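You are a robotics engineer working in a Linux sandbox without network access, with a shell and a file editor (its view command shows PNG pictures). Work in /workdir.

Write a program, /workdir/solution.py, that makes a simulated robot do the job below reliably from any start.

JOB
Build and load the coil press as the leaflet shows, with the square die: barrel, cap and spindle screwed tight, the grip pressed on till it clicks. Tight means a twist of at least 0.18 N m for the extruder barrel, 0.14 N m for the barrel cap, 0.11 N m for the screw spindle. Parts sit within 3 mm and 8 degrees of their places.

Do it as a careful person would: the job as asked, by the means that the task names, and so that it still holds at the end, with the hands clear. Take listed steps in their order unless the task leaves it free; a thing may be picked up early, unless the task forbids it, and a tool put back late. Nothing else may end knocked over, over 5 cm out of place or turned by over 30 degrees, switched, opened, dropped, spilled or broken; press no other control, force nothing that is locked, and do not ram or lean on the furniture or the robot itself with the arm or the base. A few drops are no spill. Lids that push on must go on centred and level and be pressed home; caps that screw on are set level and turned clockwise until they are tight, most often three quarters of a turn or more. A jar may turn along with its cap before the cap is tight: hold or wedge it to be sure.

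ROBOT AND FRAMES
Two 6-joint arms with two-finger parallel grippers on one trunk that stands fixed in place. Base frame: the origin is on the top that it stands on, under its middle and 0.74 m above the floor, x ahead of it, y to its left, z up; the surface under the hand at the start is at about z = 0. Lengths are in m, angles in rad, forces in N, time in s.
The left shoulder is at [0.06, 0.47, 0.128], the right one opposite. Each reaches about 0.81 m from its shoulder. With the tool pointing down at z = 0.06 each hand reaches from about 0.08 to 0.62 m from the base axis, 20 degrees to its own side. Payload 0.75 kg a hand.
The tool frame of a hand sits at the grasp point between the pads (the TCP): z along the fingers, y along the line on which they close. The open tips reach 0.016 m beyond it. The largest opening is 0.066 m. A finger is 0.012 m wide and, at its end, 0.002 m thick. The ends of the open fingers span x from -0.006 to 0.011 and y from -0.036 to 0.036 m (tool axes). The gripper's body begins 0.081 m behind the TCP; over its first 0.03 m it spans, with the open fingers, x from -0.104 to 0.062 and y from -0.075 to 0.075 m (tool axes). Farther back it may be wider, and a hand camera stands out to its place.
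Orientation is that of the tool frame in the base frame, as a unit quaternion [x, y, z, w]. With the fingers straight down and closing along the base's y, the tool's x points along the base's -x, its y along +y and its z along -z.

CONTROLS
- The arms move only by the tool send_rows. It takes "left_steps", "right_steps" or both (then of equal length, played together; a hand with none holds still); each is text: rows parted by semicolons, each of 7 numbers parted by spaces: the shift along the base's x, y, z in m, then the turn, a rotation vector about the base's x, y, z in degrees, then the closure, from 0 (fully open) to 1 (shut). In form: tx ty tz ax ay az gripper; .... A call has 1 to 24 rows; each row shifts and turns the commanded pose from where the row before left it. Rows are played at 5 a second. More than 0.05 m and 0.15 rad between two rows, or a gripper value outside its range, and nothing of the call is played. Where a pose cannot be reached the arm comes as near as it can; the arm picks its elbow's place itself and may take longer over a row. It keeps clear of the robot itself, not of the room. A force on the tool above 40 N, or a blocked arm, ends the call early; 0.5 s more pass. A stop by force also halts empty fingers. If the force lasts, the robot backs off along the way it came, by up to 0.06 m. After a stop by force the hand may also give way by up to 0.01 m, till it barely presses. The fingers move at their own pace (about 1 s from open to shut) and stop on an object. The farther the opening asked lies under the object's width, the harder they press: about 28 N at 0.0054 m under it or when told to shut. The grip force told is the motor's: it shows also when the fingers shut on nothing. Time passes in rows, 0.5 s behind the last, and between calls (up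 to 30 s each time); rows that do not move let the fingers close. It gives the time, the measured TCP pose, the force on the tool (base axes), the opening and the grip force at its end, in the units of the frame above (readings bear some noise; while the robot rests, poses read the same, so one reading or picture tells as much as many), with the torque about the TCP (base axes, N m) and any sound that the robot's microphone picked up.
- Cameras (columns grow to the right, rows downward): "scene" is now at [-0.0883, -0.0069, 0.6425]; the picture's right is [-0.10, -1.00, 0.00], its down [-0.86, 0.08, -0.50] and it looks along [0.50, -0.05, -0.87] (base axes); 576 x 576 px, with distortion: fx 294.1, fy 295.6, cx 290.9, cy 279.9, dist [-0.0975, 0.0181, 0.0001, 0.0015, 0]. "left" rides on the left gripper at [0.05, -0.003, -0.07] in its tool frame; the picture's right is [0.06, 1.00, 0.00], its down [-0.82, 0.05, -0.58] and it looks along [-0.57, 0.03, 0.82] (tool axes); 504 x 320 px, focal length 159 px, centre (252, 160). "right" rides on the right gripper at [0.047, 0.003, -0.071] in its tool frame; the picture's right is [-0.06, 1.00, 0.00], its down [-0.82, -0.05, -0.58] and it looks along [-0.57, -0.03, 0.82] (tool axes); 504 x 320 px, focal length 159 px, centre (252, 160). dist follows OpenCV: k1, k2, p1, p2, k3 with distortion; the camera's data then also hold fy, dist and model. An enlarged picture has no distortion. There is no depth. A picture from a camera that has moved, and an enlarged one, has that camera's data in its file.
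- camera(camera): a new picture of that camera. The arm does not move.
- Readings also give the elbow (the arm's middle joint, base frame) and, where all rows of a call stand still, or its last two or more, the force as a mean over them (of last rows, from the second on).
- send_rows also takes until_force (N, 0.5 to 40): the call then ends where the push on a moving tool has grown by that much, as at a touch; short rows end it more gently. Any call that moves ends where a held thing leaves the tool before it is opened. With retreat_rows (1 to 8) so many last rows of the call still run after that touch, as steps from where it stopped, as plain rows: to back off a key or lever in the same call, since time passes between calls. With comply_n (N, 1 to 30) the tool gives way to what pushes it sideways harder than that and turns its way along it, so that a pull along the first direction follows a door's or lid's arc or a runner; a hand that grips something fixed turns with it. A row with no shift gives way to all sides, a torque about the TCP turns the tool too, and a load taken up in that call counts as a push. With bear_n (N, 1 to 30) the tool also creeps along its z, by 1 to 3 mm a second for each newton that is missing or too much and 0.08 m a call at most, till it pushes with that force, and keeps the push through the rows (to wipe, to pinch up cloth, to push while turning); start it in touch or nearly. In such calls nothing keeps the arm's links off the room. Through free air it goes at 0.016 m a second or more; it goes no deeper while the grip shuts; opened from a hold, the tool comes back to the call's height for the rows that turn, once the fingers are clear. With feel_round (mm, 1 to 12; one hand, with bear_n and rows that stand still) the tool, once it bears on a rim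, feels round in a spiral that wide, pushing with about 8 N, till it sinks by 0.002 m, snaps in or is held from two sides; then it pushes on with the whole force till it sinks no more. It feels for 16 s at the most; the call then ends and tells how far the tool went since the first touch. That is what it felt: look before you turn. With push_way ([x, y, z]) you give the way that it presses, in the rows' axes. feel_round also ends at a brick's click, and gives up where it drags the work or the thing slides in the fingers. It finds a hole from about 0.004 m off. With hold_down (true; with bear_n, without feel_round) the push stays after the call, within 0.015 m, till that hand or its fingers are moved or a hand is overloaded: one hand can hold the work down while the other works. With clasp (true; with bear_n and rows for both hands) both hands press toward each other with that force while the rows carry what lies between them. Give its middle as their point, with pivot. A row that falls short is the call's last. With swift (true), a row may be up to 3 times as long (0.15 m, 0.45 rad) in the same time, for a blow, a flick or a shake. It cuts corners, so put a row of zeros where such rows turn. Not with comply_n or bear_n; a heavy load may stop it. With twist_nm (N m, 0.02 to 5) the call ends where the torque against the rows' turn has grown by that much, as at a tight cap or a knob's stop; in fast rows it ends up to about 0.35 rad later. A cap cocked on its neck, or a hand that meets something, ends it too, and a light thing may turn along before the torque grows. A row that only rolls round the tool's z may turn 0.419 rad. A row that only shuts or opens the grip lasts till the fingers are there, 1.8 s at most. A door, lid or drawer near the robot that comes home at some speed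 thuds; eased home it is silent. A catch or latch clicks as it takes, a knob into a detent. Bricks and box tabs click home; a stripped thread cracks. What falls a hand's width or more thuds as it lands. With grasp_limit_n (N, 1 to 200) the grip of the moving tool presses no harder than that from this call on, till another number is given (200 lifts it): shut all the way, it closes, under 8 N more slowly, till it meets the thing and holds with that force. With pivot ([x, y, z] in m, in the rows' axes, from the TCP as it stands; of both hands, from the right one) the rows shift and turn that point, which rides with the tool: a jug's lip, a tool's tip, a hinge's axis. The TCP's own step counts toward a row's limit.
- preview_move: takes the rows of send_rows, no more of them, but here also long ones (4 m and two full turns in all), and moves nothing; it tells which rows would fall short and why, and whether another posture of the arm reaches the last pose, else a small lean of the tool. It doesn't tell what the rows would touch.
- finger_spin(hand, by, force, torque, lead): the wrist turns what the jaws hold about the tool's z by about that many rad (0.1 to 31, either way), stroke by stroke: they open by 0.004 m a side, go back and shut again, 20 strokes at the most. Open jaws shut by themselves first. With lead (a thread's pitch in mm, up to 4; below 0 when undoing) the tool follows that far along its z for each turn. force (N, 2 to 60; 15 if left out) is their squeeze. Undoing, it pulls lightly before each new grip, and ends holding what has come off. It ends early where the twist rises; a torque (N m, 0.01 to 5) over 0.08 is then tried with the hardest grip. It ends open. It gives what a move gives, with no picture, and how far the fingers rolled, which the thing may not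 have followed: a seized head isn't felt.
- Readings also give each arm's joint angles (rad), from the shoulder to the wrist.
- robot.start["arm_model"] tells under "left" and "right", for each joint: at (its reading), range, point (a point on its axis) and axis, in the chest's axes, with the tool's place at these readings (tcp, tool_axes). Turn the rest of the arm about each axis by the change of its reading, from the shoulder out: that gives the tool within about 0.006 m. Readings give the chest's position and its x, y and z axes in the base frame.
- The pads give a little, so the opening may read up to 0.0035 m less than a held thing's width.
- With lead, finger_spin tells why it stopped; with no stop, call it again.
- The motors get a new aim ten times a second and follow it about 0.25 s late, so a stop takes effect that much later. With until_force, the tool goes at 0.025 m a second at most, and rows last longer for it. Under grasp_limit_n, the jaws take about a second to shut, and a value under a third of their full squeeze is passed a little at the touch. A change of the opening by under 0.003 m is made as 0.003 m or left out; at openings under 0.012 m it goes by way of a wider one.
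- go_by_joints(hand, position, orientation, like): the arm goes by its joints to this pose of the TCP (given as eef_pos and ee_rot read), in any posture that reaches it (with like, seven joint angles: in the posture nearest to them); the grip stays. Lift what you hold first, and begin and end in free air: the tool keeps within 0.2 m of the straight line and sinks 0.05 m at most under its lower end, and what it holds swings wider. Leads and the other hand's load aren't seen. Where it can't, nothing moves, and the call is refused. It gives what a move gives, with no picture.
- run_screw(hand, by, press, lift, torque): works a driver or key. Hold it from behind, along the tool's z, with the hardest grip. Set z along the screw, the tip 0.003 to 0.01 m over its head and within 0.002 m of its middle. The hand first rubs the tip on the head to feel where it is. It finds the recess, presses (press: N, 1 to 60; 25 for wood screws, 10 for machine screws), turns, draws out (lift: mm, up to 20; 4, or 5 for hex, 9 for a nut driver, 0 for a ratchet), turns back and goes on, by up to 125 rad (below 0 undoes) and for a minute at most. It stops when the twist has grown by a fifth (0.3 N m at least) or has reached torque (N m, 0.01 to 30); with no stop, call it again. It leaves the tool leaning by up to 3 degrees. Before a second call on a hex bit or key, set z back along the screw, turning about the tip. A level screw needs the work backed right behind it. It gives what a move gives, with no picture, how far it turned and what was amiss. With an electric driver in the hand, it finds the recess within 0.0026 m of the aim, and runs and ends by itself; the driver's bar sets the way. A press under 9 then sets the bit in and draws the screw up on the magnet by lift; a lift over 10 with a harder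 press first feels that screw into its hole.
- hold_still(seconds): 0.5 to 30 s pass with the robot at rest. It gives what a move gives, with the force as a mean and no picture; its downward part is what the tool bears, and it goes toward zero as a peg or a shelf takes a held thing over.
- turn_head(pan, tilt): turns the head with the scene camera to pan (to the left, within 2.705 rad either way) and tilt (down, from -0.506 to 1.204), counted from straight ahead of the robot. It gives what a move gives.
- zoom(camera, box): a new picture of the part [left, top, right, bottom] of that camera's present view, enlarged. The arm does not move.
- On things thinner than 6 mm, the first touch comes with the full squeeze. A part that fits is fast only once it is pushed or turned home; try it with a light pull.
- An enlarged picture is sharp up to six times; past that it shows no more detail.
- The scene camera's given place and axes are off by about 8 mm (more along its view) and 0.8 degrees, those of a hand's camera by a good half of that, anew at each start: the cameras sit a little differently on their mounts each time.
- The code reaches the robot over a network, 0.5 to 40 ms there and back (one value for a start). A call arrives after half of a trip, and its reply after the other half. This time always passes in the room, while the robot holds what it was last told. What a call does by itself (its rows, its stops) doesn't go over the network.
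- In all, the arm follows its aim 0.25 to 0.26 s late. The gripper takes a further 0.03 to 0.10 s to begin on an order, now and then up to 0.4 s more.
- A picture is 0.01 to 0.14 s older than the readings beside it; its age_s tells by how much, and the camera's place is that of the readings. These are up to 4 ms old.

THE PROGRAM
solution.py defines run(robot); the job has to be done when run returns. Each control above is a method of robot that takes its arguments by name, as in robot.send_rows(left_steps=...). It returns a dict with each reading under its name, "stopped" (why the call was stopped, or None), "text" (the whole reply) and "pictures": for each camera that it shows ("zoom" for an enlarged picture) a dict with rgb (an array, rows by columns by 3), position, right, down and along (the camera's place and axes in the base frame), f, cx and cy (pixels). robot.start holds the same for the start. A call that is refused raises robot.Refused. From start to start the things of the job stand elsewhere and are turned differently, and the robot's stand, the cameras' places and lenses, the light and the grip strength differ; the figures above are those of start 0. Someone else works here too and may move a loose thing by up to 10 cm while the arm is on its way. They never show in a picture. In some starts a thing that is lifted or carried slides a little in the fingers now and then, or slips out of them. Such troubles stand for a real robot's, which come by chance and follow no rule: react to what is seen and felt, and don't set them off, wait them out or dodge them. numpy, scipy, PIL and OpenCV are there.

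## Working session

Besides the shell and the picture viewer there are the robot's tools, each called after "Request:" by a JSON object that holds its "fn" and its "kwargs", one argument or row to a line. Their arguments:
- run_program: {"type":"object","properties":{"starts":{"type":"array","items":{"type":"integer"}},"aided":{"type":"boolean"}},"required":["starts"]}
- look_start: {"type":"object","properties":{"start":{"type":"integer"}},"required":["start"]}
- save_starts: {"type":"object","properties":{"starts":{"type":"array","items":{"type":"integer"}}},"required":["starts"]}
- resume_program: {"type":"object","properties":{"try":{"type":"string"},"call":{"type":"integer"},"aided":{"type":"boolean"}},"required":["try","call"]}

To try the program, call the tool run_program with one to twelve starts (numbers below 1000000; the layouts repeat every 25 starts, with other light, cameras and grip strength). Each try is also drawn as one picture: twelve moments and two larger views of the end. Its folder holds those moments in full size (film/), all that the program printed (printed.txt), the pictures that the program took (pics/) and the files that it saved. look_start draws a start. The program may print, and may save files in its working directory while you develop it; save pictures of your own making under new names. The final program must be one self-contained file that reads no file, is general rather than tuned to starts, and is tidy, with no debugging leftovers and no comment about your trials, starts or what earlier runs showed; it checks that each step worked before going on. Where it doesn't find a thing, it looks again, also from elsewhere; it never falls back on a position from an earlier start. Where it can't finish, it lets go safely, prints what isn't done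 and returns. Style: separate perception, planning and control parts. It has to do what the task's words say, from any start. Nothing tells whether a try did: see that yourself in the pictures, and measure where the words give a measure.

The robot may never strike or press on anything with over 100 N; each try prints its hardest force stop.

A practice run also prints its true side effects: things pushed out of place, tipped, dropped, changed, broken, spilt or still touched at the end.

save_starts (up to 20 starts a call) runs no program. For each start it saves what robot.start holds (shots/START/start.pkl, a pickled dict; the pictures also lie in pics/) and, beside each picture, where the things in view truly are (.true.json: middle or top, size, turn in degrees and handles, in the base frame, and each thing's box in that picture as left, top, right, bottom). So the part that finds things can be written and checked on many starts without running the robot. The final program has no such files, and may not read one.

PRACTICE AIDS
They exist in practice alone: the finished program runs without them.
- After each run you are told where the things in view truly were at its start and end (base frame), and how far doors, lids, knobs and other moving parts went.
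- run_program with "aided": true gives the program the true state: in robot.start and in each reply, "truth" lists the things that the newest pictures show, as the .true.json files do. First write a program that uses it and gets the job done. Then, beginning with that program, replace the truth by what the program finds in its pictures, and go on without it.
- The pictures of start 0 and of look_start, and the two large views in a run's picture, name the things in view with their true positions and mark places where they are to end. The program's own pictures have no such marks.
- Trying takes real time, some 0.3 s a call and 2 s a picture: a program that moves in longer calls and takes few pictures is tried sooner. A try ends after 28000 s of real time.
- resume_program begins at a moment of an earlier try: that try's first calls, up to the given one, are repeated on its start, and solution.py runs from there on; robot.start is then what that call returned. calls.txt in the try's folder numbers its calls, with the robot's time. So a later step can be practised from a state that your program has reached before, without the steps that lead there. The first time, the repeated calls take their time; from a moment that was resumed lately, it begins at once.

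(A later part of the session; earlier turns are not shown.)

```bash
cd /workdir && cat src/p3_planning.py
```

```text
# ======================================================================================
# Planning
# ======================================================================================

JOINTS = [0, 1, 3, 4, 5, 6]     # the readings list a third joint that these arms lack
HOVER = 0.04                    # height from which the hand comes down on a thing


class Chain:
    """Kinematics of one arm: waist, shoulder, elbow and a spherical wrist."""

    def __init__(self, start, hand):
        model = start["arm_model"][hand]
        points = np.array(model["point"]) + start["chest position"]
        at = np.array(model["at"])[JOINTS]
        self.limits = np.array(model["range"])[JOINTS]
        self.sense = np.sign(model["axis"][0][2])
        self.shoulder = points[1]
        upper = points[3] - points[1]
        self.upper, self.fore = norm(upper), norm(points[5] - points[3])
        self.hand = norm(np.add(model["tcp"], start["chest position"]) - points[5])
        self.crook = np.arctan2(upper @ heading(self.sense * at[0]), upper[2]) - at[1]

    def links(self, q):
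        """The elbow's place, the wrist's place and the tool's pose."""
        waist = rot_z(self.sense * q[0])
        elbow = self.shoulder + waist @ rot_y(q[1] + self.crook)[:, 2] * self.upper
        forearm = waist @ rot_y(q[1] + q[2])
        wrist = elbow + forearm[:, 2] * self.fore
        R = forearm @ rot_z(self.sense * q[3]) @ rot_y(q[4]) @ rot_z(self.sense * q[5])
        return elbow, wrist, Pose(R, wrist + R[:, 2] * self.hand)

    def forward(self, q):
        return self.links(q)[2]

    def jacobian(self, q, point):
        """How a point of the tool frame shifts, and the tool turns, with each joint."""
        tool = self.forward(q)
        moved = [self.forward(q + nudge) for nudge in 1e-5 * np.eye(6)]
        return np.array([np.r_[pose(point) - tool(point), rotvec(pose.R @ tool.R.T)]
                         for pose in moved]).T / 1e-5

    def stretch(self, pose):
        """How much of its full length the arm needs for a pose."""
        return norm(pose.at(-self.hand) - self.shoulder) / (self.upper + self.fore)

    def inverse(self, pose):
        """Joint angles for a pose, or as near to it as the arm stretches."""
        wrist = pose.at(-self.hand) - self.shoulder
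        azimuth, out, span = np.arctan2(wrist[1], wrist[0]), norm(wrist[:2]), norm(wrist)
        cosine = (self.upper ** 2 + span ** 2 - self.fore ** 2) / (2 * self.upper * span)
        upper = np.arctan2(out, wrist[2]) - np.arccos(np.clip(cosine, -1, 1))
        fore = np.arctan2(out - self.upper * np.sin(upper), wrist[2] - self.upper * np.cos(upper))
        rest = (rot_z(azimuth) @ rot_y(fore)).T @ pose.R
        return np.array([self.sense * azimuth, upper - self.crook, fore - upper + self.crook,
                         self.sense * np.arctan2(rest[1, 2], rest[0, 2]),
                         np.arccos(np.clip(rest[2, 2], -1, 1)),
                         self.sense * np.arctan2(rest[2, 1], -rest[2, 0])])

    def strain(self, pose):
        """How awkward a pose is: 0 is easy, infinity is out of range or singular."""
        q, stretch = self.inverse(pose), self.stretch(pose)
        room = np.minimum(q - self.limits[:, 0], self.limits[:, 1] - q).min()
        if not 0.3 < stretch < 0.975 or room < 0.17 or q[4] < 0.2:
            return np.inf
        return (12 * max(stretch - 0.87, 0) + 1.5 * max(0.6 - q[4], 0) + max(0.5 - room, 0)
                + 0.1 * abs(q[3]) + 0.05 * abs(q[5]))

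    def facing(self, point, lean=0.0, roll=0.0, swing=0.0):
        """A tool pose: pointing down, leant outward (or swung aside from that), rolled."""
        out = point - self.shoulder
        R = rot_z(np.arctan2(out[1], out[0]) + swing) @ rot_y(np.pi - lean) @ rot_z(roll)
        return Pose(R, point)


def hand_spheres(opening, load=()):
    """The gripper, and the points of what it holds, as rows of x, y, z, radius."""
    body = [(x, y, z) for x in np.linspace(-0.104, 0.062, 8) for y in np.linspace(-0.075, 0.075, 7)
            for z in (-0.081, -0.111) if x > -0.06 or abs(y) < 0.04]
    fingers = np.hstack([finger_points(opening, 1), finger_points(opening, -1)]).reshape(-1, 3)
    points = np.vstack([fingers, np.reshape(load, (-1, 3))])
    bulges = [(0.05, 0, -0.07, 0.017), (-0.075, 0, -0.125, 0.035), (0, 0, -0.135, 0.05),
              (0, 0, -0.17, 0.045)]
    return np.vstack([np.column_stack([points, np.zeros(len(points))]),
                      np.column_stack([body, np.full(len(body), 0.003)]), bulges])


def arm_spheres(chain, q, hand):
    elbow, wrist, tool = chain.links(q)
    return np.vstack([np.column_stack([tool(hand[:, :3]), hand[:, 3]]),
                      np.linspace([*wrist, 0.042], [*elbow, 0.048], 9),
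                      np.linspace([*elbow, 0.05], [*chain.shoulder, 0.065], 7)[1:-2]])


class World:
    """Where everything stands, as far as it is known."""

    def __init__(self):
        self.places = {}        # pose of each loose or built-in part, and of the fixtures
        self.built = []

    def press(self):
        """The shape of the press's top parts as built so far, in the stand's frame."""
        layers = [STAND, *self.built]
        drawn = [part for part in layers if part is STAND or part.twist][-2:]
        return stacked([(part.shape, part.seat) for part in drawn],
                       [(part.shape, part.seat) for part in layers if part not in drawn])

    def move_press(self, stand):
        self.places[STAND] = stand
        self.places.update({part: stand.shifted(part.seat * Z) for part in self.built})

    def clearance(self, spheres, ignore=(), table=True):
        """The least gap, up to 0.1, between the spheres and any thing not ignored."""
        points, radii = spheres[:, :3], spheres[:, 3]
        gap = min(float((points[:, 2] - radii).min()), 0.1) if table else 0.1
        for thing, pose in self.places.items():
            if thing not in ignore:
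                local = pose.inv(points)
                low, high = thing.shape.bounds
                near = np.maximum(low - local, local - high).max(1) - radii < gap
                if near.any():
                    gap = min(gap, float((thing.shape.distance(local[near]) - radii[near]).min()))
        return gap


def joint_span(a, b):
    return float((np.abs(b - a) * [2.2, 2.2, 1.6, 1, 1, 0.8]).max())


def grasp(part, azimuth, lean, side=1):
    """A tool pose in a part's frame, leaning from its axis; the ring is taken by its wall."""
    height = part.hold + 0.005 * abs(np.sin(lean)) + 0.004 * np.cos(lean)
    wall = side * 0.02515 * Y * (part is RING)
    return Pose(rot_z(azimuth) @ rot_y(np.pi - lean), height * Z) @ Pose(p=wall - PINCH)


def grasps(part, pose):
    """Ways to take a part from above: its pose, with x turned downhill, and a grasp of that."""
    leans = np.radians([-65, -50, -35, -20, 0, 15, 24, 32, 40, 48, 56, 66, 78, 90])
    for end in ends(part, pose):
        if end.axis[2] < 0.9:
            end = end @ Pose(rot_z(np.arctan2(-end.R[2, 1], -end.R[2, 0])))
        for azimuth, lean, side in product(around(24), leans, (1, -1)[:1 + (part is RING)]):
            way = grasp(part, azimuth, lean, side)
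            tool = end @ way
            if tool.axis[2] < -0.55 and abs(tool.R[2, 1]) < 0.4:
                yield end, way


def bearing(tool):
    """The azimuth that a tool faces, square to the line on which its fingers close."""
    return float(np.arctan2(-tool.R[0, 1], tool.R[1, 1]))


def approach_width(part):
    return min(part.width + 0.02, FULL_OPENING)


@dataclass
class Carry:
    """A way to bring a part from one pose to another in one grasp."""
    cost: float
    source: Pose
    grasp: Pose
    target: Pose


class Planner:
    """Finds postures, routes and grasps for one arm that keep clear of the world."""

    def __init__(self, world, arm):
        self.world, self.arm, self.chain = world, arm, arm.chain
        self.hand = arm.spheres()
        self.settings = {}

    def gap(self, q, hand=None, ignore=()):
        spheres = arm_spheres(self.chain, q, self.hand if hand is None else hand)
        return self.world.clearance(spheres, ignore)

    def route(self, goal, margin=0.025):
        """Joint postures that lead to the goal posture, raising the arm where need be."""
        start = self.arm.q
        ends = [(q, min(self.gap(q), margin) - 0.003) for q in (start, goal)]

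        def clear(a, b):
            return all(self.gap(q) >= min(margin, *(gap + 0.06 * joint_span(q, end)
                                                    for end, gap in ends))
                       for q in np.linspace(a, b, 2 + int(joint_span(a, b) / 0.05)))

        def raised(q, by):
            return np.clip(q + by * np.array([0, -1, 0.2, 0, 0.5, 0]), *self.chain.limits.T)

        lifts = sorted(product((0, 0.12, 0.25, 0.45, 0.7), repeat=2), key=sum)
        detours = [[raised(start, a), raised(goal, b)] for a, b in lifts]
        chance = np.random.default_rng(0)
        for a, b in lifts[3:] * 3:
            via = raised((start + goal) / 2, 0.4) + chance.normal(0, 0.3, 6) * [1, 1, 1, 0, 0, 0]
            detours.append([raised(start, a), via, raised(goal, b)])
        for detour in detours:
            corners = [start, *detour, goal]
            if all(clear(a, b) for a, b in zip(corners, corners[1:])):
                return corners[1:]
        raise Trouble(f"the {self.arm.hand} arm has no free way")

    def viewpoints(self, point, distances=(0.085, 0.13, 0.2)):
        """Tool poses from which the hand's camera sees a point well, the easiest first."""
        found = []
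        for distance, lean, roll, swing in product(distances, (0, 0.3, 0.6, 0.9),
                                                   np.arange(-3, 4) * 0.85, (0, -0.7, 0.7)):
            tool = self.chain.facing(point, lean, roll, swing) @ Pose(p=(-0.015, 0, -distance))
            askew = angle_between(point - tool(self.arm.mount.p), -Z)
            cost = self.chain.strain(tool) + 0.6 * max(askew - 0.4, 0) + 0.2 * lean + 3 * distance
            if ((lean or not swing) and cost < np.inf and askew < 1.05
                    and self.gap(self.chain.inverse(tool)) > 0.03):
                found.append((cost, tool))
        return [tool for _, tool in sorted(found, key=lambda entry: entry[0])]

    def overviews(self, point):
        """Tool poses from which the hand's camera looks nearly straight down on a point."""
        found, inward = [], unit((self.chain.shoulder - point) * [1, 1, 0])
        for slant, lean, roll, swing in product((0.1, 0.2, 0.3), (0, 0.3, 0.6, 0.9, 1.1),
                                                np.arange(-6, 7) * 0.45, (0, -0.6, 0.6)):
            R = self.chain.facing(point, lean, roll, swing).R
            tool = Pose(R, point + 0.1 * (Z + slant * inward) - R @ self.arm.mount.p)
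            view = self.arm.outlook(tool)
            off_centre = np.abs(2 * view.project(point) / view.size - 1).max()
            cost = self.chain.strain(tool) + 3 * slant + 0.5 * off_centre
            if cost < np.inf and off_centre < 0.7 and self.gap(self.chain.inverse(tool)) > 0.015:
                if self.arm.mask(view, tool).shows(view.project([point]))[0]:
                    found.append((cost, tool))
        return [tool for _, tool in sorted(found, key=lambda entry: entry[0])]

    def vantages(self, tool, shape, pose, level):
        """Poses near a tool pose that show a shape past the load, above all from a level up."""
        aside, found = tool.R[:, 1], []
        for side, back, up in product((0, 0.035, -0.035, 0.065, -0.065), (0, 0.03, 0.06, -0.03),
                                      (0.02, 0.045)):
            near = tool.shifted(side * aside - back * np.cross(aside, Z) + up * Z)
            if self.chain.strain(near) < np.inf and self.gap(self.chain.inverse(near)) > 0.008:
                view = self.arm.mask(self.arm.outlook(near), near)
                points, pixels, _ = edges_in_picture(view, shape, pose, 3)
                shown = view.shows(pixels)
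                worth = shown.mean() + np.mean([0, *shown[points[:, 2] > level]])
                found.append((5 * norm(near.p - tool.p) - worth, near))
        return [near for _, near in sorted(found, key=lambda entry: entry[0])]

    def has_room(self, part, tool, margin=0.002):
        """Whether the hand can come straight down to a part at this tool pose, and shut."""
        hand = np.vstack([hand_spheres(approach_width(part)), hand_spheres(part.width)[:16]])
        return all(self.chain.strain(tool.shifted(up * Z)) < np.inf
                   and self.gap(self.chain.inverse(tool.shifted(up * Z)), hand, [part]) > margin
                   for up in (0, 0.02, HOVER))

    def setting(self, part, way, targets, turn=0.0):
        """The cost and pose of the easiest target for a part in this grasp, to be turned there."""
        def cost(target):
            tool = target @ way
            key = (turn, *np.round(np.r_[200 * tool.p, 20 * tool.R[:, :2].ravel()]))
            if key not in self.settings:
                tools = [tool.turned(rot_z(-angle), target.p) for angle in {0, turn / 2, turn}]
                strain = max(map(self.chain.strain, tools))
                fits = strain < np.inf and all(self.has_room(part, pose.shifted(0.004 * Z))
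                                               for pose in tools)
                self.settings[key] = strain + 0.3 * angle_between(tool.axis, -Z) if fits else np.inf
            return self.settings[key]

        return min(((cost(target), target) for target in targets), key=lambda pair: pair[0])

    def carry(self, part, source, targets, turn=0.0):
        """The easiest way to take a part to one of the targets(grasp); its cost may be infinite."""
        picks = []
        for end, way in grasps(part, source):
            tool = end @ way
            picks.append((self.chain.strain(tool) + 1.5 * abs(tool.R[2, 1])
                          + 0.4 * angle_between(tool.axis, -Z) + 0.5 * max(way.R[2, 0], 0),
                          end, way))
        best = Carry(np.inf, source, None, None)
        for cost, end, way in sorted(picks, key=lambda pick: pick[0]):
            if cost + 0.2 >= best.cost:
                break
            setting, target = self.setting(part, way, targets(way), turn)
            if cost + 1.5 * setting < best.cost and self.has_room(part, end @ way):
                best = Carry(cost + 1.5 * setting, end, way, target)
        return best

    def upright(self, point, way):
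        """Upright poses at a point that turn a grasp of the part to various bearings."""
        ahead = bearing(self.chain.facing(point))
        return [Pose(rot_z(ahead + swing - bearing(way)), point)
                for swing in np.radians([0, 18, -18, 34, -34, 50, -50, 70, -70, 150, -150])]

    def entries(self, part, way):
        """The poses in which a part in this grasp can begin to enter the press."""
        stand = self.world.places[STAND]
        if part is DIE:
            return [Pose(rot_z(yaw), stand.at(part.entry)) for yaw in around(4, stand.yaw)]
        return self.upright(stand.at(part.entry), way)

    def delivery(self, part, source):
        """The easiest way to take a part straight to the press."""
        return self.carry(part, source, lambda way: self.entries(part, way), first_turn(part))

    def stroke(self, part, pose):
        """Lean, first bearing and angle of a long and easy stroke for screwing a part."""
        ahead, found = bearing(self.chain.facing(pose.p)), []
        for lean, half, swing in product(np.radians([15, 24, 32, 40, 48, 56]),
                                         (0.75, 0.6, 0.45, 0.3), (0, 0.3, -0.3)):
            tools = [Pose(p=pose.p) @ grasp(part, ahead + swing + k * half, lean)
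                     for k in (1, 0.5, 0, -0.5, -1)]
            cost = max(map(self.chain.strain, tools)) - 1.5 * half + 0.2 * lean
            found.append((cost, tools, (lean, ahead + swing + half, 2 * half)))
        for cost, tools, stroke in sorted(found, key=lambda entry: entry[0]):
            if cost < np.inf and all(self.has_room(part, tool) for tool in tools):
                return stroke
        raise Trouble(f"the hand has no room to turn the {part.name}")


def first_turn(part):
    """How far a part is turned in the grasp that brought it, so that its thread takes."""
    return 1.0 if part.twist else 0.0


def free_spots(world, part, arms):
    """Places of the board with room for a part, the one that the arms reach best first."""
    board, found = world.places[BOARD], []
    radius = max(part.shape.bounds[1][0], part.height / 2)
    for x, y in product(np.arange(-0.3, 0.301, 0.02), np.arange(-0.11, 0.111, 0.02)):
        spot = board([x, y, BOARD.height])
        room = world.clearance(np.array([[*spot + 0.02 * Z, 0]]), [part, BOARD], False) - radius
        if room > 0.012 and abs(y) + radius < 0.135:
            reach = max(norm(spot - arm.chain.shoulder) for arm in arms)
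            found.append((reach - 1.5 * min(room, 0.045), spot))
    spots = []
    for _, spot in sorted(found, key=lambda entry: entry[0]):
        if all(norm(spot - other) > 0.035 for other in spots):
            spots.append(spot)
    return spots[:10]


def ferrying(world, part, arm, builder):
    """The easiest way for an arm to lay a part where the builder can take it to the press."""
    mover, taker = Planner(world, arm), Planner(world, builder)
    spots = free_spots(world, part, [arm, builder])
    level = Pose(rot_y(np.pi / 2), (-part.height / 2, 0, part.shape.bounds[1][0]))
    choices = [[Pose(p=spot)] for spot in spots if part.stands]
    choices += [[Pose(rot_z(yaw), spot) @ level for yaw in around(12)]
                for spot in spots if part.lies]
    best = Carry(np.inf, None, None, None)
    for count, rests in enumerate(choices):
        if best.cost < 2.2 + 0.4 * count:
            break
        for rest in rests:
            def targets(way):
                return mover.upright(rest.p, way) if rest.axis[2] > 0.9 else [rest]

            if arm.part:
                cost, target = mover.setting(part, arm.held.inv, targets(arm.held.inv))
                carry = Carry(1.5 * cost, None, arm.held.inv, target)
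            else:
                carry = mover.carry(part, world.places[part], targets)
            if carry.cost + 0.5 < best.cost:
                carry.cost += taker.delivery(part, rest).cost
                best = min(best, carry, key=lambda c: c.cost)
    return best
```

```bash
cd /workdir && cat src/p4_control.py src/p5_job.py src/p6_build.py
```

```text
# ======================================================================================
# Control
# ======================================================================================

FULL_OPENING = 0.066
DROOP = np.array([0, -20.5, -6, 0, 0, 0]) / 1000        # mean of command minus reading
PLAY = np.array([2.2, 16, 7.6, 2.4, 2.8, 3.3]) / 1000   # half of each joint's dead band
STIFFNESS = np.array([43, 265, 227, 78, 37, 10.4])      # N m per rad


class Link:
    """Passes calls to the robot and keeps the newest readings."""

    def __init__(self, robot):
        self.robot, self.now = robot, robot.start

    def __call__(self, control, **arguments):
        reply = getattr(self.robot, control)(**arguments)
        if "left_eef_pos" in reply:
            self.now = reply
        return reply


class Arm:
    """One arm with its camera. Its poses are corrected for the joints' zero errors."""

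    def __init__(self, link, hand):
        self.link, self.hand = link, hand
        self.chain = Chain(link.now, hand)
        self.offsets = np.zeros(6)      # true joint angles minus their readings
        self.slack = np.zeros(6)        # where each command stands in its dead band
        self.closure = 0.0
        self.parked = False
        self.lens = link.now["pictures"][hand]
        self.mount = self.read_pose.inv @ camera_pose(self.lens)
        self.part, self.held = None, None       # what it holds, and where in the tool frame

    def read(self, name):
        return self.link.now[f"{self.hand}_{name}"]

    @property
    def read_pose(self):
        return Pose(Rotation.from_quat(self.read("ee_rot")).as_matrix(), self.read("eef_pos"))

    @property
    def q(self):
        return self.chain.inverse(self.read_pose) + self.offsets

    @property
    def pose(self):
        return self.chain.forward(self.q)

    @property
    def opening(self):
        return self.read("opening")

    def spheres(self):
        load = self.held(self.part.shape.hull) if self.part else ()
        return hand_spheres(self.opening, load)

    def carrying(self, target, tool):
        """The tool pose nearest to a given one that puts the load's foot and axis on a target."""
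        load = tool @ self.held
        R = turn_onto(load.axis, target.axis)
        if self.part is DIE:
            R = rot_z(wrap(target.yaw - Pose(R @ load.R).yaw, np.pi / 2)) @ R
        return tool.turned(R, load.p).shifted(target.p - load.p)

    def send(self, steps, **options):
        """Play rows of shift and turn; returns why they were stopped, if they were."""
        for first in range(0, len(steps), 24):
            rows = [" ".join(f"{v:.6f}" for v in (*step[:3], *np.degrees(step[3:]), self.closure))
                    for step in steps[first:first + 24]]
            reply = self.link("send_rows", **{f"{self.hand}_steps": ";".join(rows)}, **options)
            if reply["stopped"]:
                self.relax()
                return reply["stopped"]
        return None

    def relax(self):
        """Note that the robot has put the command onto the measured pose."""
        self.slack = np.clip(-DROOP, -PLAY, PLAY)

    def follow(self, path, force=None, rest=1, **options):
        """Go through joint postures, one a row, taking up the dead bands on the way.

        With a force, the tool is taken to be in touch, and bears on the work that hard.
        """
        start = last = self.q
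        aims, slack = [start + self.slack], np.clip(self.slack, -PLAY, PLAY)
        for q in path:
            moving = np.abs(q - last) > 0.25 * np.sqrt(PLAY * 0.002)
            slack = np.where(moving, np.sign(q - last) * PLAY, slack)
            last = np.where(moving, q, last)
            bend = 0 if force is None else force @ self.chain.jacobian(q, PINCH)[:3] / STIFFNESS
            aims.append(last + slack + bend)
        poses = [self.chain.forward(aim - self.offsets + DROOP) for aim in aims]
        steps = []
        for a, b in zip(poses, poses[1:]):
            step = np.r_[b.p - a.p, rotvec(b.R @ a.R.T)]
            count = 1 + int(max(norm(step[:3]) / 0.048, norm(step[3:]) / 0.145))
            steps += [step / count] * count
        stopped = self.send(steps + [np.zeros(6)] * rest, **options)
        if not stopped:
            self.slack = aims[-1] - self.q
        if not stopped and force is None:
            moved = (np.abs(self.q - start) > 0.004) & (np.abs(slack) == PLAY)
            self.slack = np.where(moved, slack, np.clip(self.slack, -PLAY, PLAY))
        return stopped

    def line(self, goal, step=0.012, **options):
        """Go straight to a pose, by about step a row."""
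        start = self.pose
        span = max(norm(goal.p - start.p), 0.15 * norm(rotvec(goal.R @ start.R.T)))
        count = 1 + int(span / step)
        path = [self.chain.inverse(start.toward(goal, (i + 1) / count)) for i in range(count)]
        return self.follow(path, **options)

    def swing(self, start, centre, angle, sink=0.0, step=0.1, **options):
        """Turn from a pose about the vertical through a point, sinking by so much."""
        shares = np.linspace(0, 1, 2 + int(abs(angle) / step))[1:]
        poses = [start.turned(rot_z(s * angle), centre).shifted(-s * sink * Z) for s in shares]
        return self.follow([self.chain.inverse(pose) for pose in poses], **options)

    def settle(self, goal, point=PINCH, aside=0.0005, height=0.0015, tilt=0.02):
        """Correct until a point of the tool frame is in its place within these tolerances.

        Joints that would have to cross their dead band first are spared where others will do.
        """
        weights = 1 / np.array([aside, aside, height, tilt, tilt, tilt])
        for _ in range(9):
            pose = self.pose
            miss = weights * np.r_[goal(point) - pose(point), rotvec(goal.R @ pose.R.T)]
            slopes = weights[:, None] * self.chain.jacobian(self.q, point)

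            def correction(free):
                used = slopes * free
                damping = np.diag(0.02 * (slopes ** 2).sum(0))
                step = np.linalg.solve(used.T @ used + damping, used.T @ miss)
                doubt = 0.12 * (np.abs(np.sign(step) * PLAY - self.slack) + np.abs(step) + PLAY / 4)
                return norm(np.r_[slopes @ step - miss, (slopes * doubt * free).ravel()]), step

            _, step = min(map(correction, product((0, 1), repeat=6)), key=lambda c: c[0])
            if norm(miss) < 1 or not step.any() or self.follow([self.q + step]):
                break

    def travel(self, postures):
        """Go by the joints through some postures, easing in and out."""
        corners = np.array([self.q, *postures])
        marks = np.r_[0, np.cumsum([joint_span(a, b) + 1e-9 for a, b in zip(corners, corners[1:])])]
        share = np.linspace(0, 1, 3 + int(marks[-1] / 0.08))[1:]
        along = marks[-1] * (share - 0.12 * np.sin(2 * np.pi * share))
        return self.follow(np.column_stack([np.interp(along, marks, q) for q in corners.T]))

    def open(self, width=FULL_OPENING):
        gripping = self.closure == 1
        self.closure = float(np.clip(1 - width / FULL_OPENING, 0, 1))
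        self.send([np.zeros(6)])
        if gripping:
            self.relax()
        self.part = self.held = None

    def shut(self, squeeze):
        self.closure = 1.0
        self.send([np.zeros(6)], grasp_limit_n=squeeze)

    def outlook(self, tool):
        """The geometry of the hand's whole view at a tool pose."""
        return View(self.lens, tool @ self.mount)

    def mask(self, view, tool, load=True):
        """Hide the fingers in a view, and what they hold."""
        for side in (1, -1):
            view.hide(tool(finger_points(self.opening, side)), 2)
        for z0, z1, _, outer in self.part.shape.tubes if load and self.part else ():
            view.hide((tool @ self.held)([outer * heading(a) + z * Z
                                          for a in around(16) for z in (z0, z1)]))
        return view

    def look(self, points=None, margin=0.0, load=True):
        """A new view from the hand, enlarged on some points."""
        view = take_view(self.link, self.hand, self.outlook(self.pose), points, margin)
        return self.mask(view, self.pose, load)


def take_view(link, camera, whole, points, margin):
    """A new picture of a camera whose whole view is given, enlarged to show some points."""
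    share, centre = 1.0, whole.size / 2
    if points is not None:
        pixels = whole.project(points)
        extent = np.ptp(pixels, axis=0) + 2 * margin / max(whole.pixel_size(points.mean(0)), 1e-4)
        share = np.clip((extent / whole.size).max(), 1 / 5.5, 1)
        centre = (pixels.min(0) + pixels.max(0)) / 2
    half = whole.size * share / 2
    centre = np.clip(centre, half, whole.size - half)
    box = [float(v) for v in (*(centre - half), *(centre + half))]
    return View(link("zoom", camera=camera, box=box)["pictures"]["zoom"], whole.pose)


# ======================================================================================
# Handling
# ======================================================================================

FOUND = 0.42        # least score of a sighting from a hand that is trusted


def leaning(pose, by, about, count=4):
    """The pose, and the pose tipped to several sides about a point."""
    return [pose] + [pose.turned(rot(by * heading(a)), about) for a in around(count)]


def matched(part, pose, seen):
    """A pose of a round part, moved onto a sighting of it without turning it about its axis."""
    seen = max(ends(part, seen), key=lambda end: end.axis @ pose.axis)
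    axis = Z if seen.axis[2] > 0.994 else seen.axis
    middle = part.middle(pose)
    pose = pose.turned(turn_onto(pose.axis, axis), middle).shifted(part.middle(seen) - middle)
    if part is DIE:
        pose = pose @ Pose(rot_z(wrap((pose.inv @ seen).yaw, np.pi / 2)))
    return pose


def distinct(chain, tools, count):
    """The first few of some tool poses that differ clearly from each other."""
    chosen = []
    for tool in tools:
        if len(chosen) < count and all(
                joint_span(chain.inverse(tool), chain.inverse(other)) > 0.5 for other in chosen):
            chosen.append(tool)
    return chosen


class Workshop:
    """Finds, takes and lays down things with either arm, and keeps track of them."""

    def __init__(self, robot):
        self.link = Link(robot)
        self.world = World()
        self.scene = View(robot.start["pictures"]["scene"])
        self.arms = [Arm(self.link, "left"), Arm(self.link, "right")]

    def planner(self, arm):
        return Planner(self.world, arm)

    def travel(self, arm, tool):
        if stopped := arm.travel(self.planner(arm).route(arm.chain.inverse(tool))):
            raise Trouble(stopped)

    def park(self, arm):
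        if not arm.parked:
            side = np.sign(arm.chain.shoulder[1])
            self.travel(arm, arm.chain.facing(arm.chain.shoulder + [0.24, 0.12 * side, 0.15]))
            arm.parked = True

    def go(self, arm, tool):
        """Bring the tool to a pose through free air, with the other arm out of the way."""
        self.park(self.arms[arm is self.arms[0]])
        arm.parked = False
        self.travel(arm, tool)

    def view_table(self, low, high):
        """The table between two corners as the scene camera sees it, with the arms aside."""
        for arm in self.arms:
            self.park(arm)
        xs, ys = (np.linspace(a, b, 2 + int((b - a) / 0.41)) for a, b in zip(low, high))
        tiles = [np.array([(x, y, 0) for x in xs[i:i + 2] for y in ys[j:j + 2]])
                 for i in range(len(xs) - 1) for j in range(len(ys) - 1)]
        return overhead([take_view(self.link, "scene", self.scene, tile, 0.012) for tile in tiles],
                        low, high)

    def sight(self, arm, part, guesses, radius, shape=None, **spreads):
        """Look for a part, or another shape in its frame, near some guessed poses."""
        colour = None if shape else part.colour
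        shape = shape or part.shape
        outline = shape.hull[:32 * len(shape.tubes)]
        view = arm.look(np.vstack([guess(outline) for guess in guesses]), radius + 0.005,
                        arm.part is not part)
        return locate(view, shape, colour, guesses, radius, **spreads)

    def calibrate(self, arm):
        """Find the arm's joint zero errors from several views of the stand; returns its pose."""
        stand = self.world.places[STAND]
        choices = self.planner(arm).viewpoints(stand.at(0.06), (0.08, 0.13, 0.2))
        taken, sightings = [], []
        while choices and len(taken) < 12 and len(sightings) < 7:
            tool = choices[0] if not taken else max(choices, key=lambda tool: min(
                joint_span(arm.chain.inverse(tool), q) for q in taken) - arm.chain.strain(tool)
                - 5 * norm(tool.p - stand.at(0.06)))
            choices.remove(tool)
            taken.append(arm.chain.inverse(tool))
            self.go(arm, tool)
            doubt = (0.07, 0.035, 0.02)[min(len(sightings), 2)]
            seen = self.sight(arm, STAND, leaning(stand, 1.5 * doubt, stand.at(0.06)), doubt,
                              self.world.press() if self.world.built else None)
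            if seen.edges > 0.55:
                sightings.append((arm.q - arm.offsets, arm.pose.inv @ seen.pose))
                arm.offsets, stand, misfit = fit_offsets(arm.chain, sightings,
                                                         self.world.places[STAND])
        print(arm.hand, len(taken), len(sightings), np.degrees(arm.offsets).round(1), stand.p.round(4), round(misfit, 2))
        return stand

    def find(self, arm, part):
        """Look at a loose part from close by, and from elsewhere if need be."""
        middle = part.middle(self.world.places[part])
        arm.open()
        for tool in distinct(arm.chain, self.planner(arm).viewpoints(middle), 2):
            self.go(arm, tool)
            seen = self.sight(arm, part, attitudes(part, middle), 0.035)
            if seen.score > FOUND:
                pose = max(ends(part, seen.pose), key=lambda end: end.axis[2])
                self.world.places[part] = pose = matched(part, pose, pose)
                if part is RING and pose.p[2] > BOARD.height + 0.004:
                    self.world.places.setdefault(RAILS, Pose(self.world.places[BOARD].R, pose.p))
                return
        del self.world.places[part]
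        raise Trouble(f"the {part.name} is not where it was seen")

    def pick(self, arm, part, carry):
        arm.open(approach_width(part))
        self.go(arm, (carry.source @ carry.grasp).shifted(HOVER * Z))
        seen = self.sight(arm, part, [carry.source], 0.01, part.shape)
        source = matched(part, carry.source, seen.pose)
        if seen.edges < 0.45 or angle_between(source.axis, carry.source.axis) > 0.3:
            raise Trouble(f"the {part.name} has moved")
        tool = source @ carry.grasp
        arm.line(tool.shifted(0.003 * Z))
        arm.settle(tool, aside=0.0015, height=0.001 if part is RING else 0.0015, tilt=0.03)
        arm.shut(part.squeeze)
        if not -0.004 < arm.opening - part.width < 0.1 * part.width:
            self.let_go(arm, part)
            raise Trouble(f"the fingers missed the {part.name}")
        arm.part, arm.held = part, arm.pose.inv @ source
        del self.world.places[part]
        arm.line(tool.shifted(HOVER * Z))
        self.check_load(arm)

    def check_load(self, arm):
        """Measure how the part sits in the fingers now: it may have slid or slipped out."""
        part, pose = arm.part, arm.pose @ arm.held
        if arm.opening < part.width - 0.0045 and part is not SPINDLE or arm.opening < 0.002:
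            arm.open()
            raise Trouble(f"the {part.name} slipped out of the fingers")
        seen = self.sight(arm, part, [pose], 0.004, part.shape)
        if seen.edges < 0.6:
            pivoted = [pose.turned(rot(angle * arm.pose.R[:, 1]), arm.pose(PINCH))
                       for angle in np.arange(-0.75, 0.76, 0.15)]
            seen = max(seen, self.sight(arm, part, pivoted, 0.015, part.shape), key=lambda s: s.score)
        if seen.edges > 0.45:
            arm.held = arm.pose.inv @ seen.pose @ Pose(rot_z(
                0 if part is DIE else (seen.pose.inv @ pose).yaw))

    def let_go(self, arm, part):
        """Open the fingers and draw the hand up, clear of the part."""
        arm.open(min(part.width + 0.014, FULL_OPENING))
        arm.line(arm.pose.shifted(0.035 * Z - 0.01 * arm.pose.axis))

    def lay_down(self, arm, carry):
        part, tool = arm.part, carry.target @ carry.grasp
        self.go(arm, tool.shifted(HOVER * Z))
        self.check_load(arm)
        if arm.chain.strain(level := arm.carrying(carry.target, tool)) < np.inf:
            tool = level
        sunk = (tool @ arm.held)(part.shape.hull)[:, 2].min() - BOARD.height
        arm.line(tool.shifted((0.006 - sunk) * Z))
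        arm.line(tool.shifted((-0.002 - sunk) * Z), 0.002)
        self.world.places[part] = arm.pose @ arm.held
        self.let_go(arm, part)

    def pass_on(self, builder, part):
        """Take a loose part with the builder's hand, or else lay it where that can be done."""
        source = self.world.places[part]
        arms = sorted(self.arms, key=lambda arm: norm(arm.chain.shoulder - source.p))
        if self.planner(builder).delivery(part, source).cost < 2.4:
            arms.sort(key=lambda arm: arm is not builder)
        for arm in arms:
            if not self.planner(arm).viewpoints(source.p):
                continue
            self.find(arm, part)
            if arm is builder:
                carry = self.planner(arm).delivery(part, self.world.places[part])
                if carry.cost < 3:
                    return self.pick(arm, part, carry)
            carry = ferrying(self.world, part, arm, builder)
            if carry.cost < np.inf:
                self.pick(arm, part, carry)
                return self.lay_down(arm, carry)
        raise Trouble(f"no hand can take the {part.name} as it lies")

    def fetch(self, builder, part):
        for _ in range(4):
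            if builder.part is part:
                return
            self.pass_on(builder, part)


# ======================================================================================
# The job
# ======================================================================================

class Job:
    """Builds the press on its stand, one part after the other."""

    def __init__(self, shop, arm):
        self.shop, self.world, self.arm = shop, shop.world, arm

    @property
    def stand(self):
        return self.world.places[STAND]

    def find_press(self, tool, level):
        """Measure the press afresh at a level over its foot, from near a tool pose."""
        shape, stand = self.world.press(), self.stand
        vantages = self.shop.planner(self.arm).vantages(tool, shape, stand,
                                                        stand.at(level - 0.012)[2])
        for radius, vantage in zip((0.008, 0.03), vantages[::3]):
            self.shop.go(self.arm, vantage)
            seen = self.shop.sight(self.arm, STAND, [stand], radius, shape, tilt_sd=0.005)
            if seen.edges > 0.45:
                return self.world.move_press(Pose(stand.R, seen.pose.at(level) - level * Z))
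        raise Trouble("the press is not where it stood")

    def line_up(self, part):
        """Hold the part just over the press; returns the tool pose at which it enters."""
        arm, planner = self.arm, self.shop.planner(self.arm)
        way = arm.held.inv
        cost, target = planner.setting(part, way, planner.entries(part, way), first_turn(part))
        if cost == np.inf:
            raise Trouble(f"the {part.name} sits awry in the fingers")
        self.find_press(target @ way, part.entry)
        target = Pose(target.R, self.stand.at(part.entry))
        self.shop.go(arm, (target @ way).shifted(0.02 * Z))
        self.shop.check_load(arm)
        return arm.carrying(target, target @ way)

    def approach(self, tool):
        self.arm.line(tool, 0.006)
        self.arm.settle(tool, self.arm.held.p, 0.0007, 0.0025)

    def depth(self, part):
        """How far the held part's foot is below where it enters."""
        return float(self.stand.at(part.entry)[2] - (self.arm.pose @ self.arm.held).p[2])

    def inspect(self, part, heights, yaw=0.0):
        """See a part on the press, at or near one of some heights; returns a sighting."""
        screens = [(other.shape, other.seat - heights[0]) for other in [STAND, *self.world.built]]
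        guesses = [Pose(rot_z(yaw), self.stand.at(height)) for height in heights]
        return self.shop.sight(self.arm, part, guesses, 0, stacked([(part.shape, 0)], screens),
                               place_sd=0.004)

    def drop_in(self, part):
        tool = self.line_up(part)
        self.approach(tool.shifted(0.005 * Z))
        self.arm.line(tool.shifted(-0.006 * Z), 0.002)
        print('depth', self.depth(part))
        self.shop.let_go(self.arm, part)

    def start_thread(self, part):
        arm = self.arm
        tool = self.line_up(part)
        self.approach(tool.shifted(0.007 * Z))
        arm.line(tool.shifted(-0.008 * Z), 0.002, force=-2 * Z)
        print('depth', self.depth(part), arm.link.now['stopped'], arm.read('wrist_force'))
        arm.swing(tool.shifted(-(self.depth(part) + 0.002) * Z), self.stand.p, -first_turn(part),
                  force=-3 * Z)
        print('depth', self.depth(part), arm.link.now['stopped'], arm.read('wrist_force'))
```

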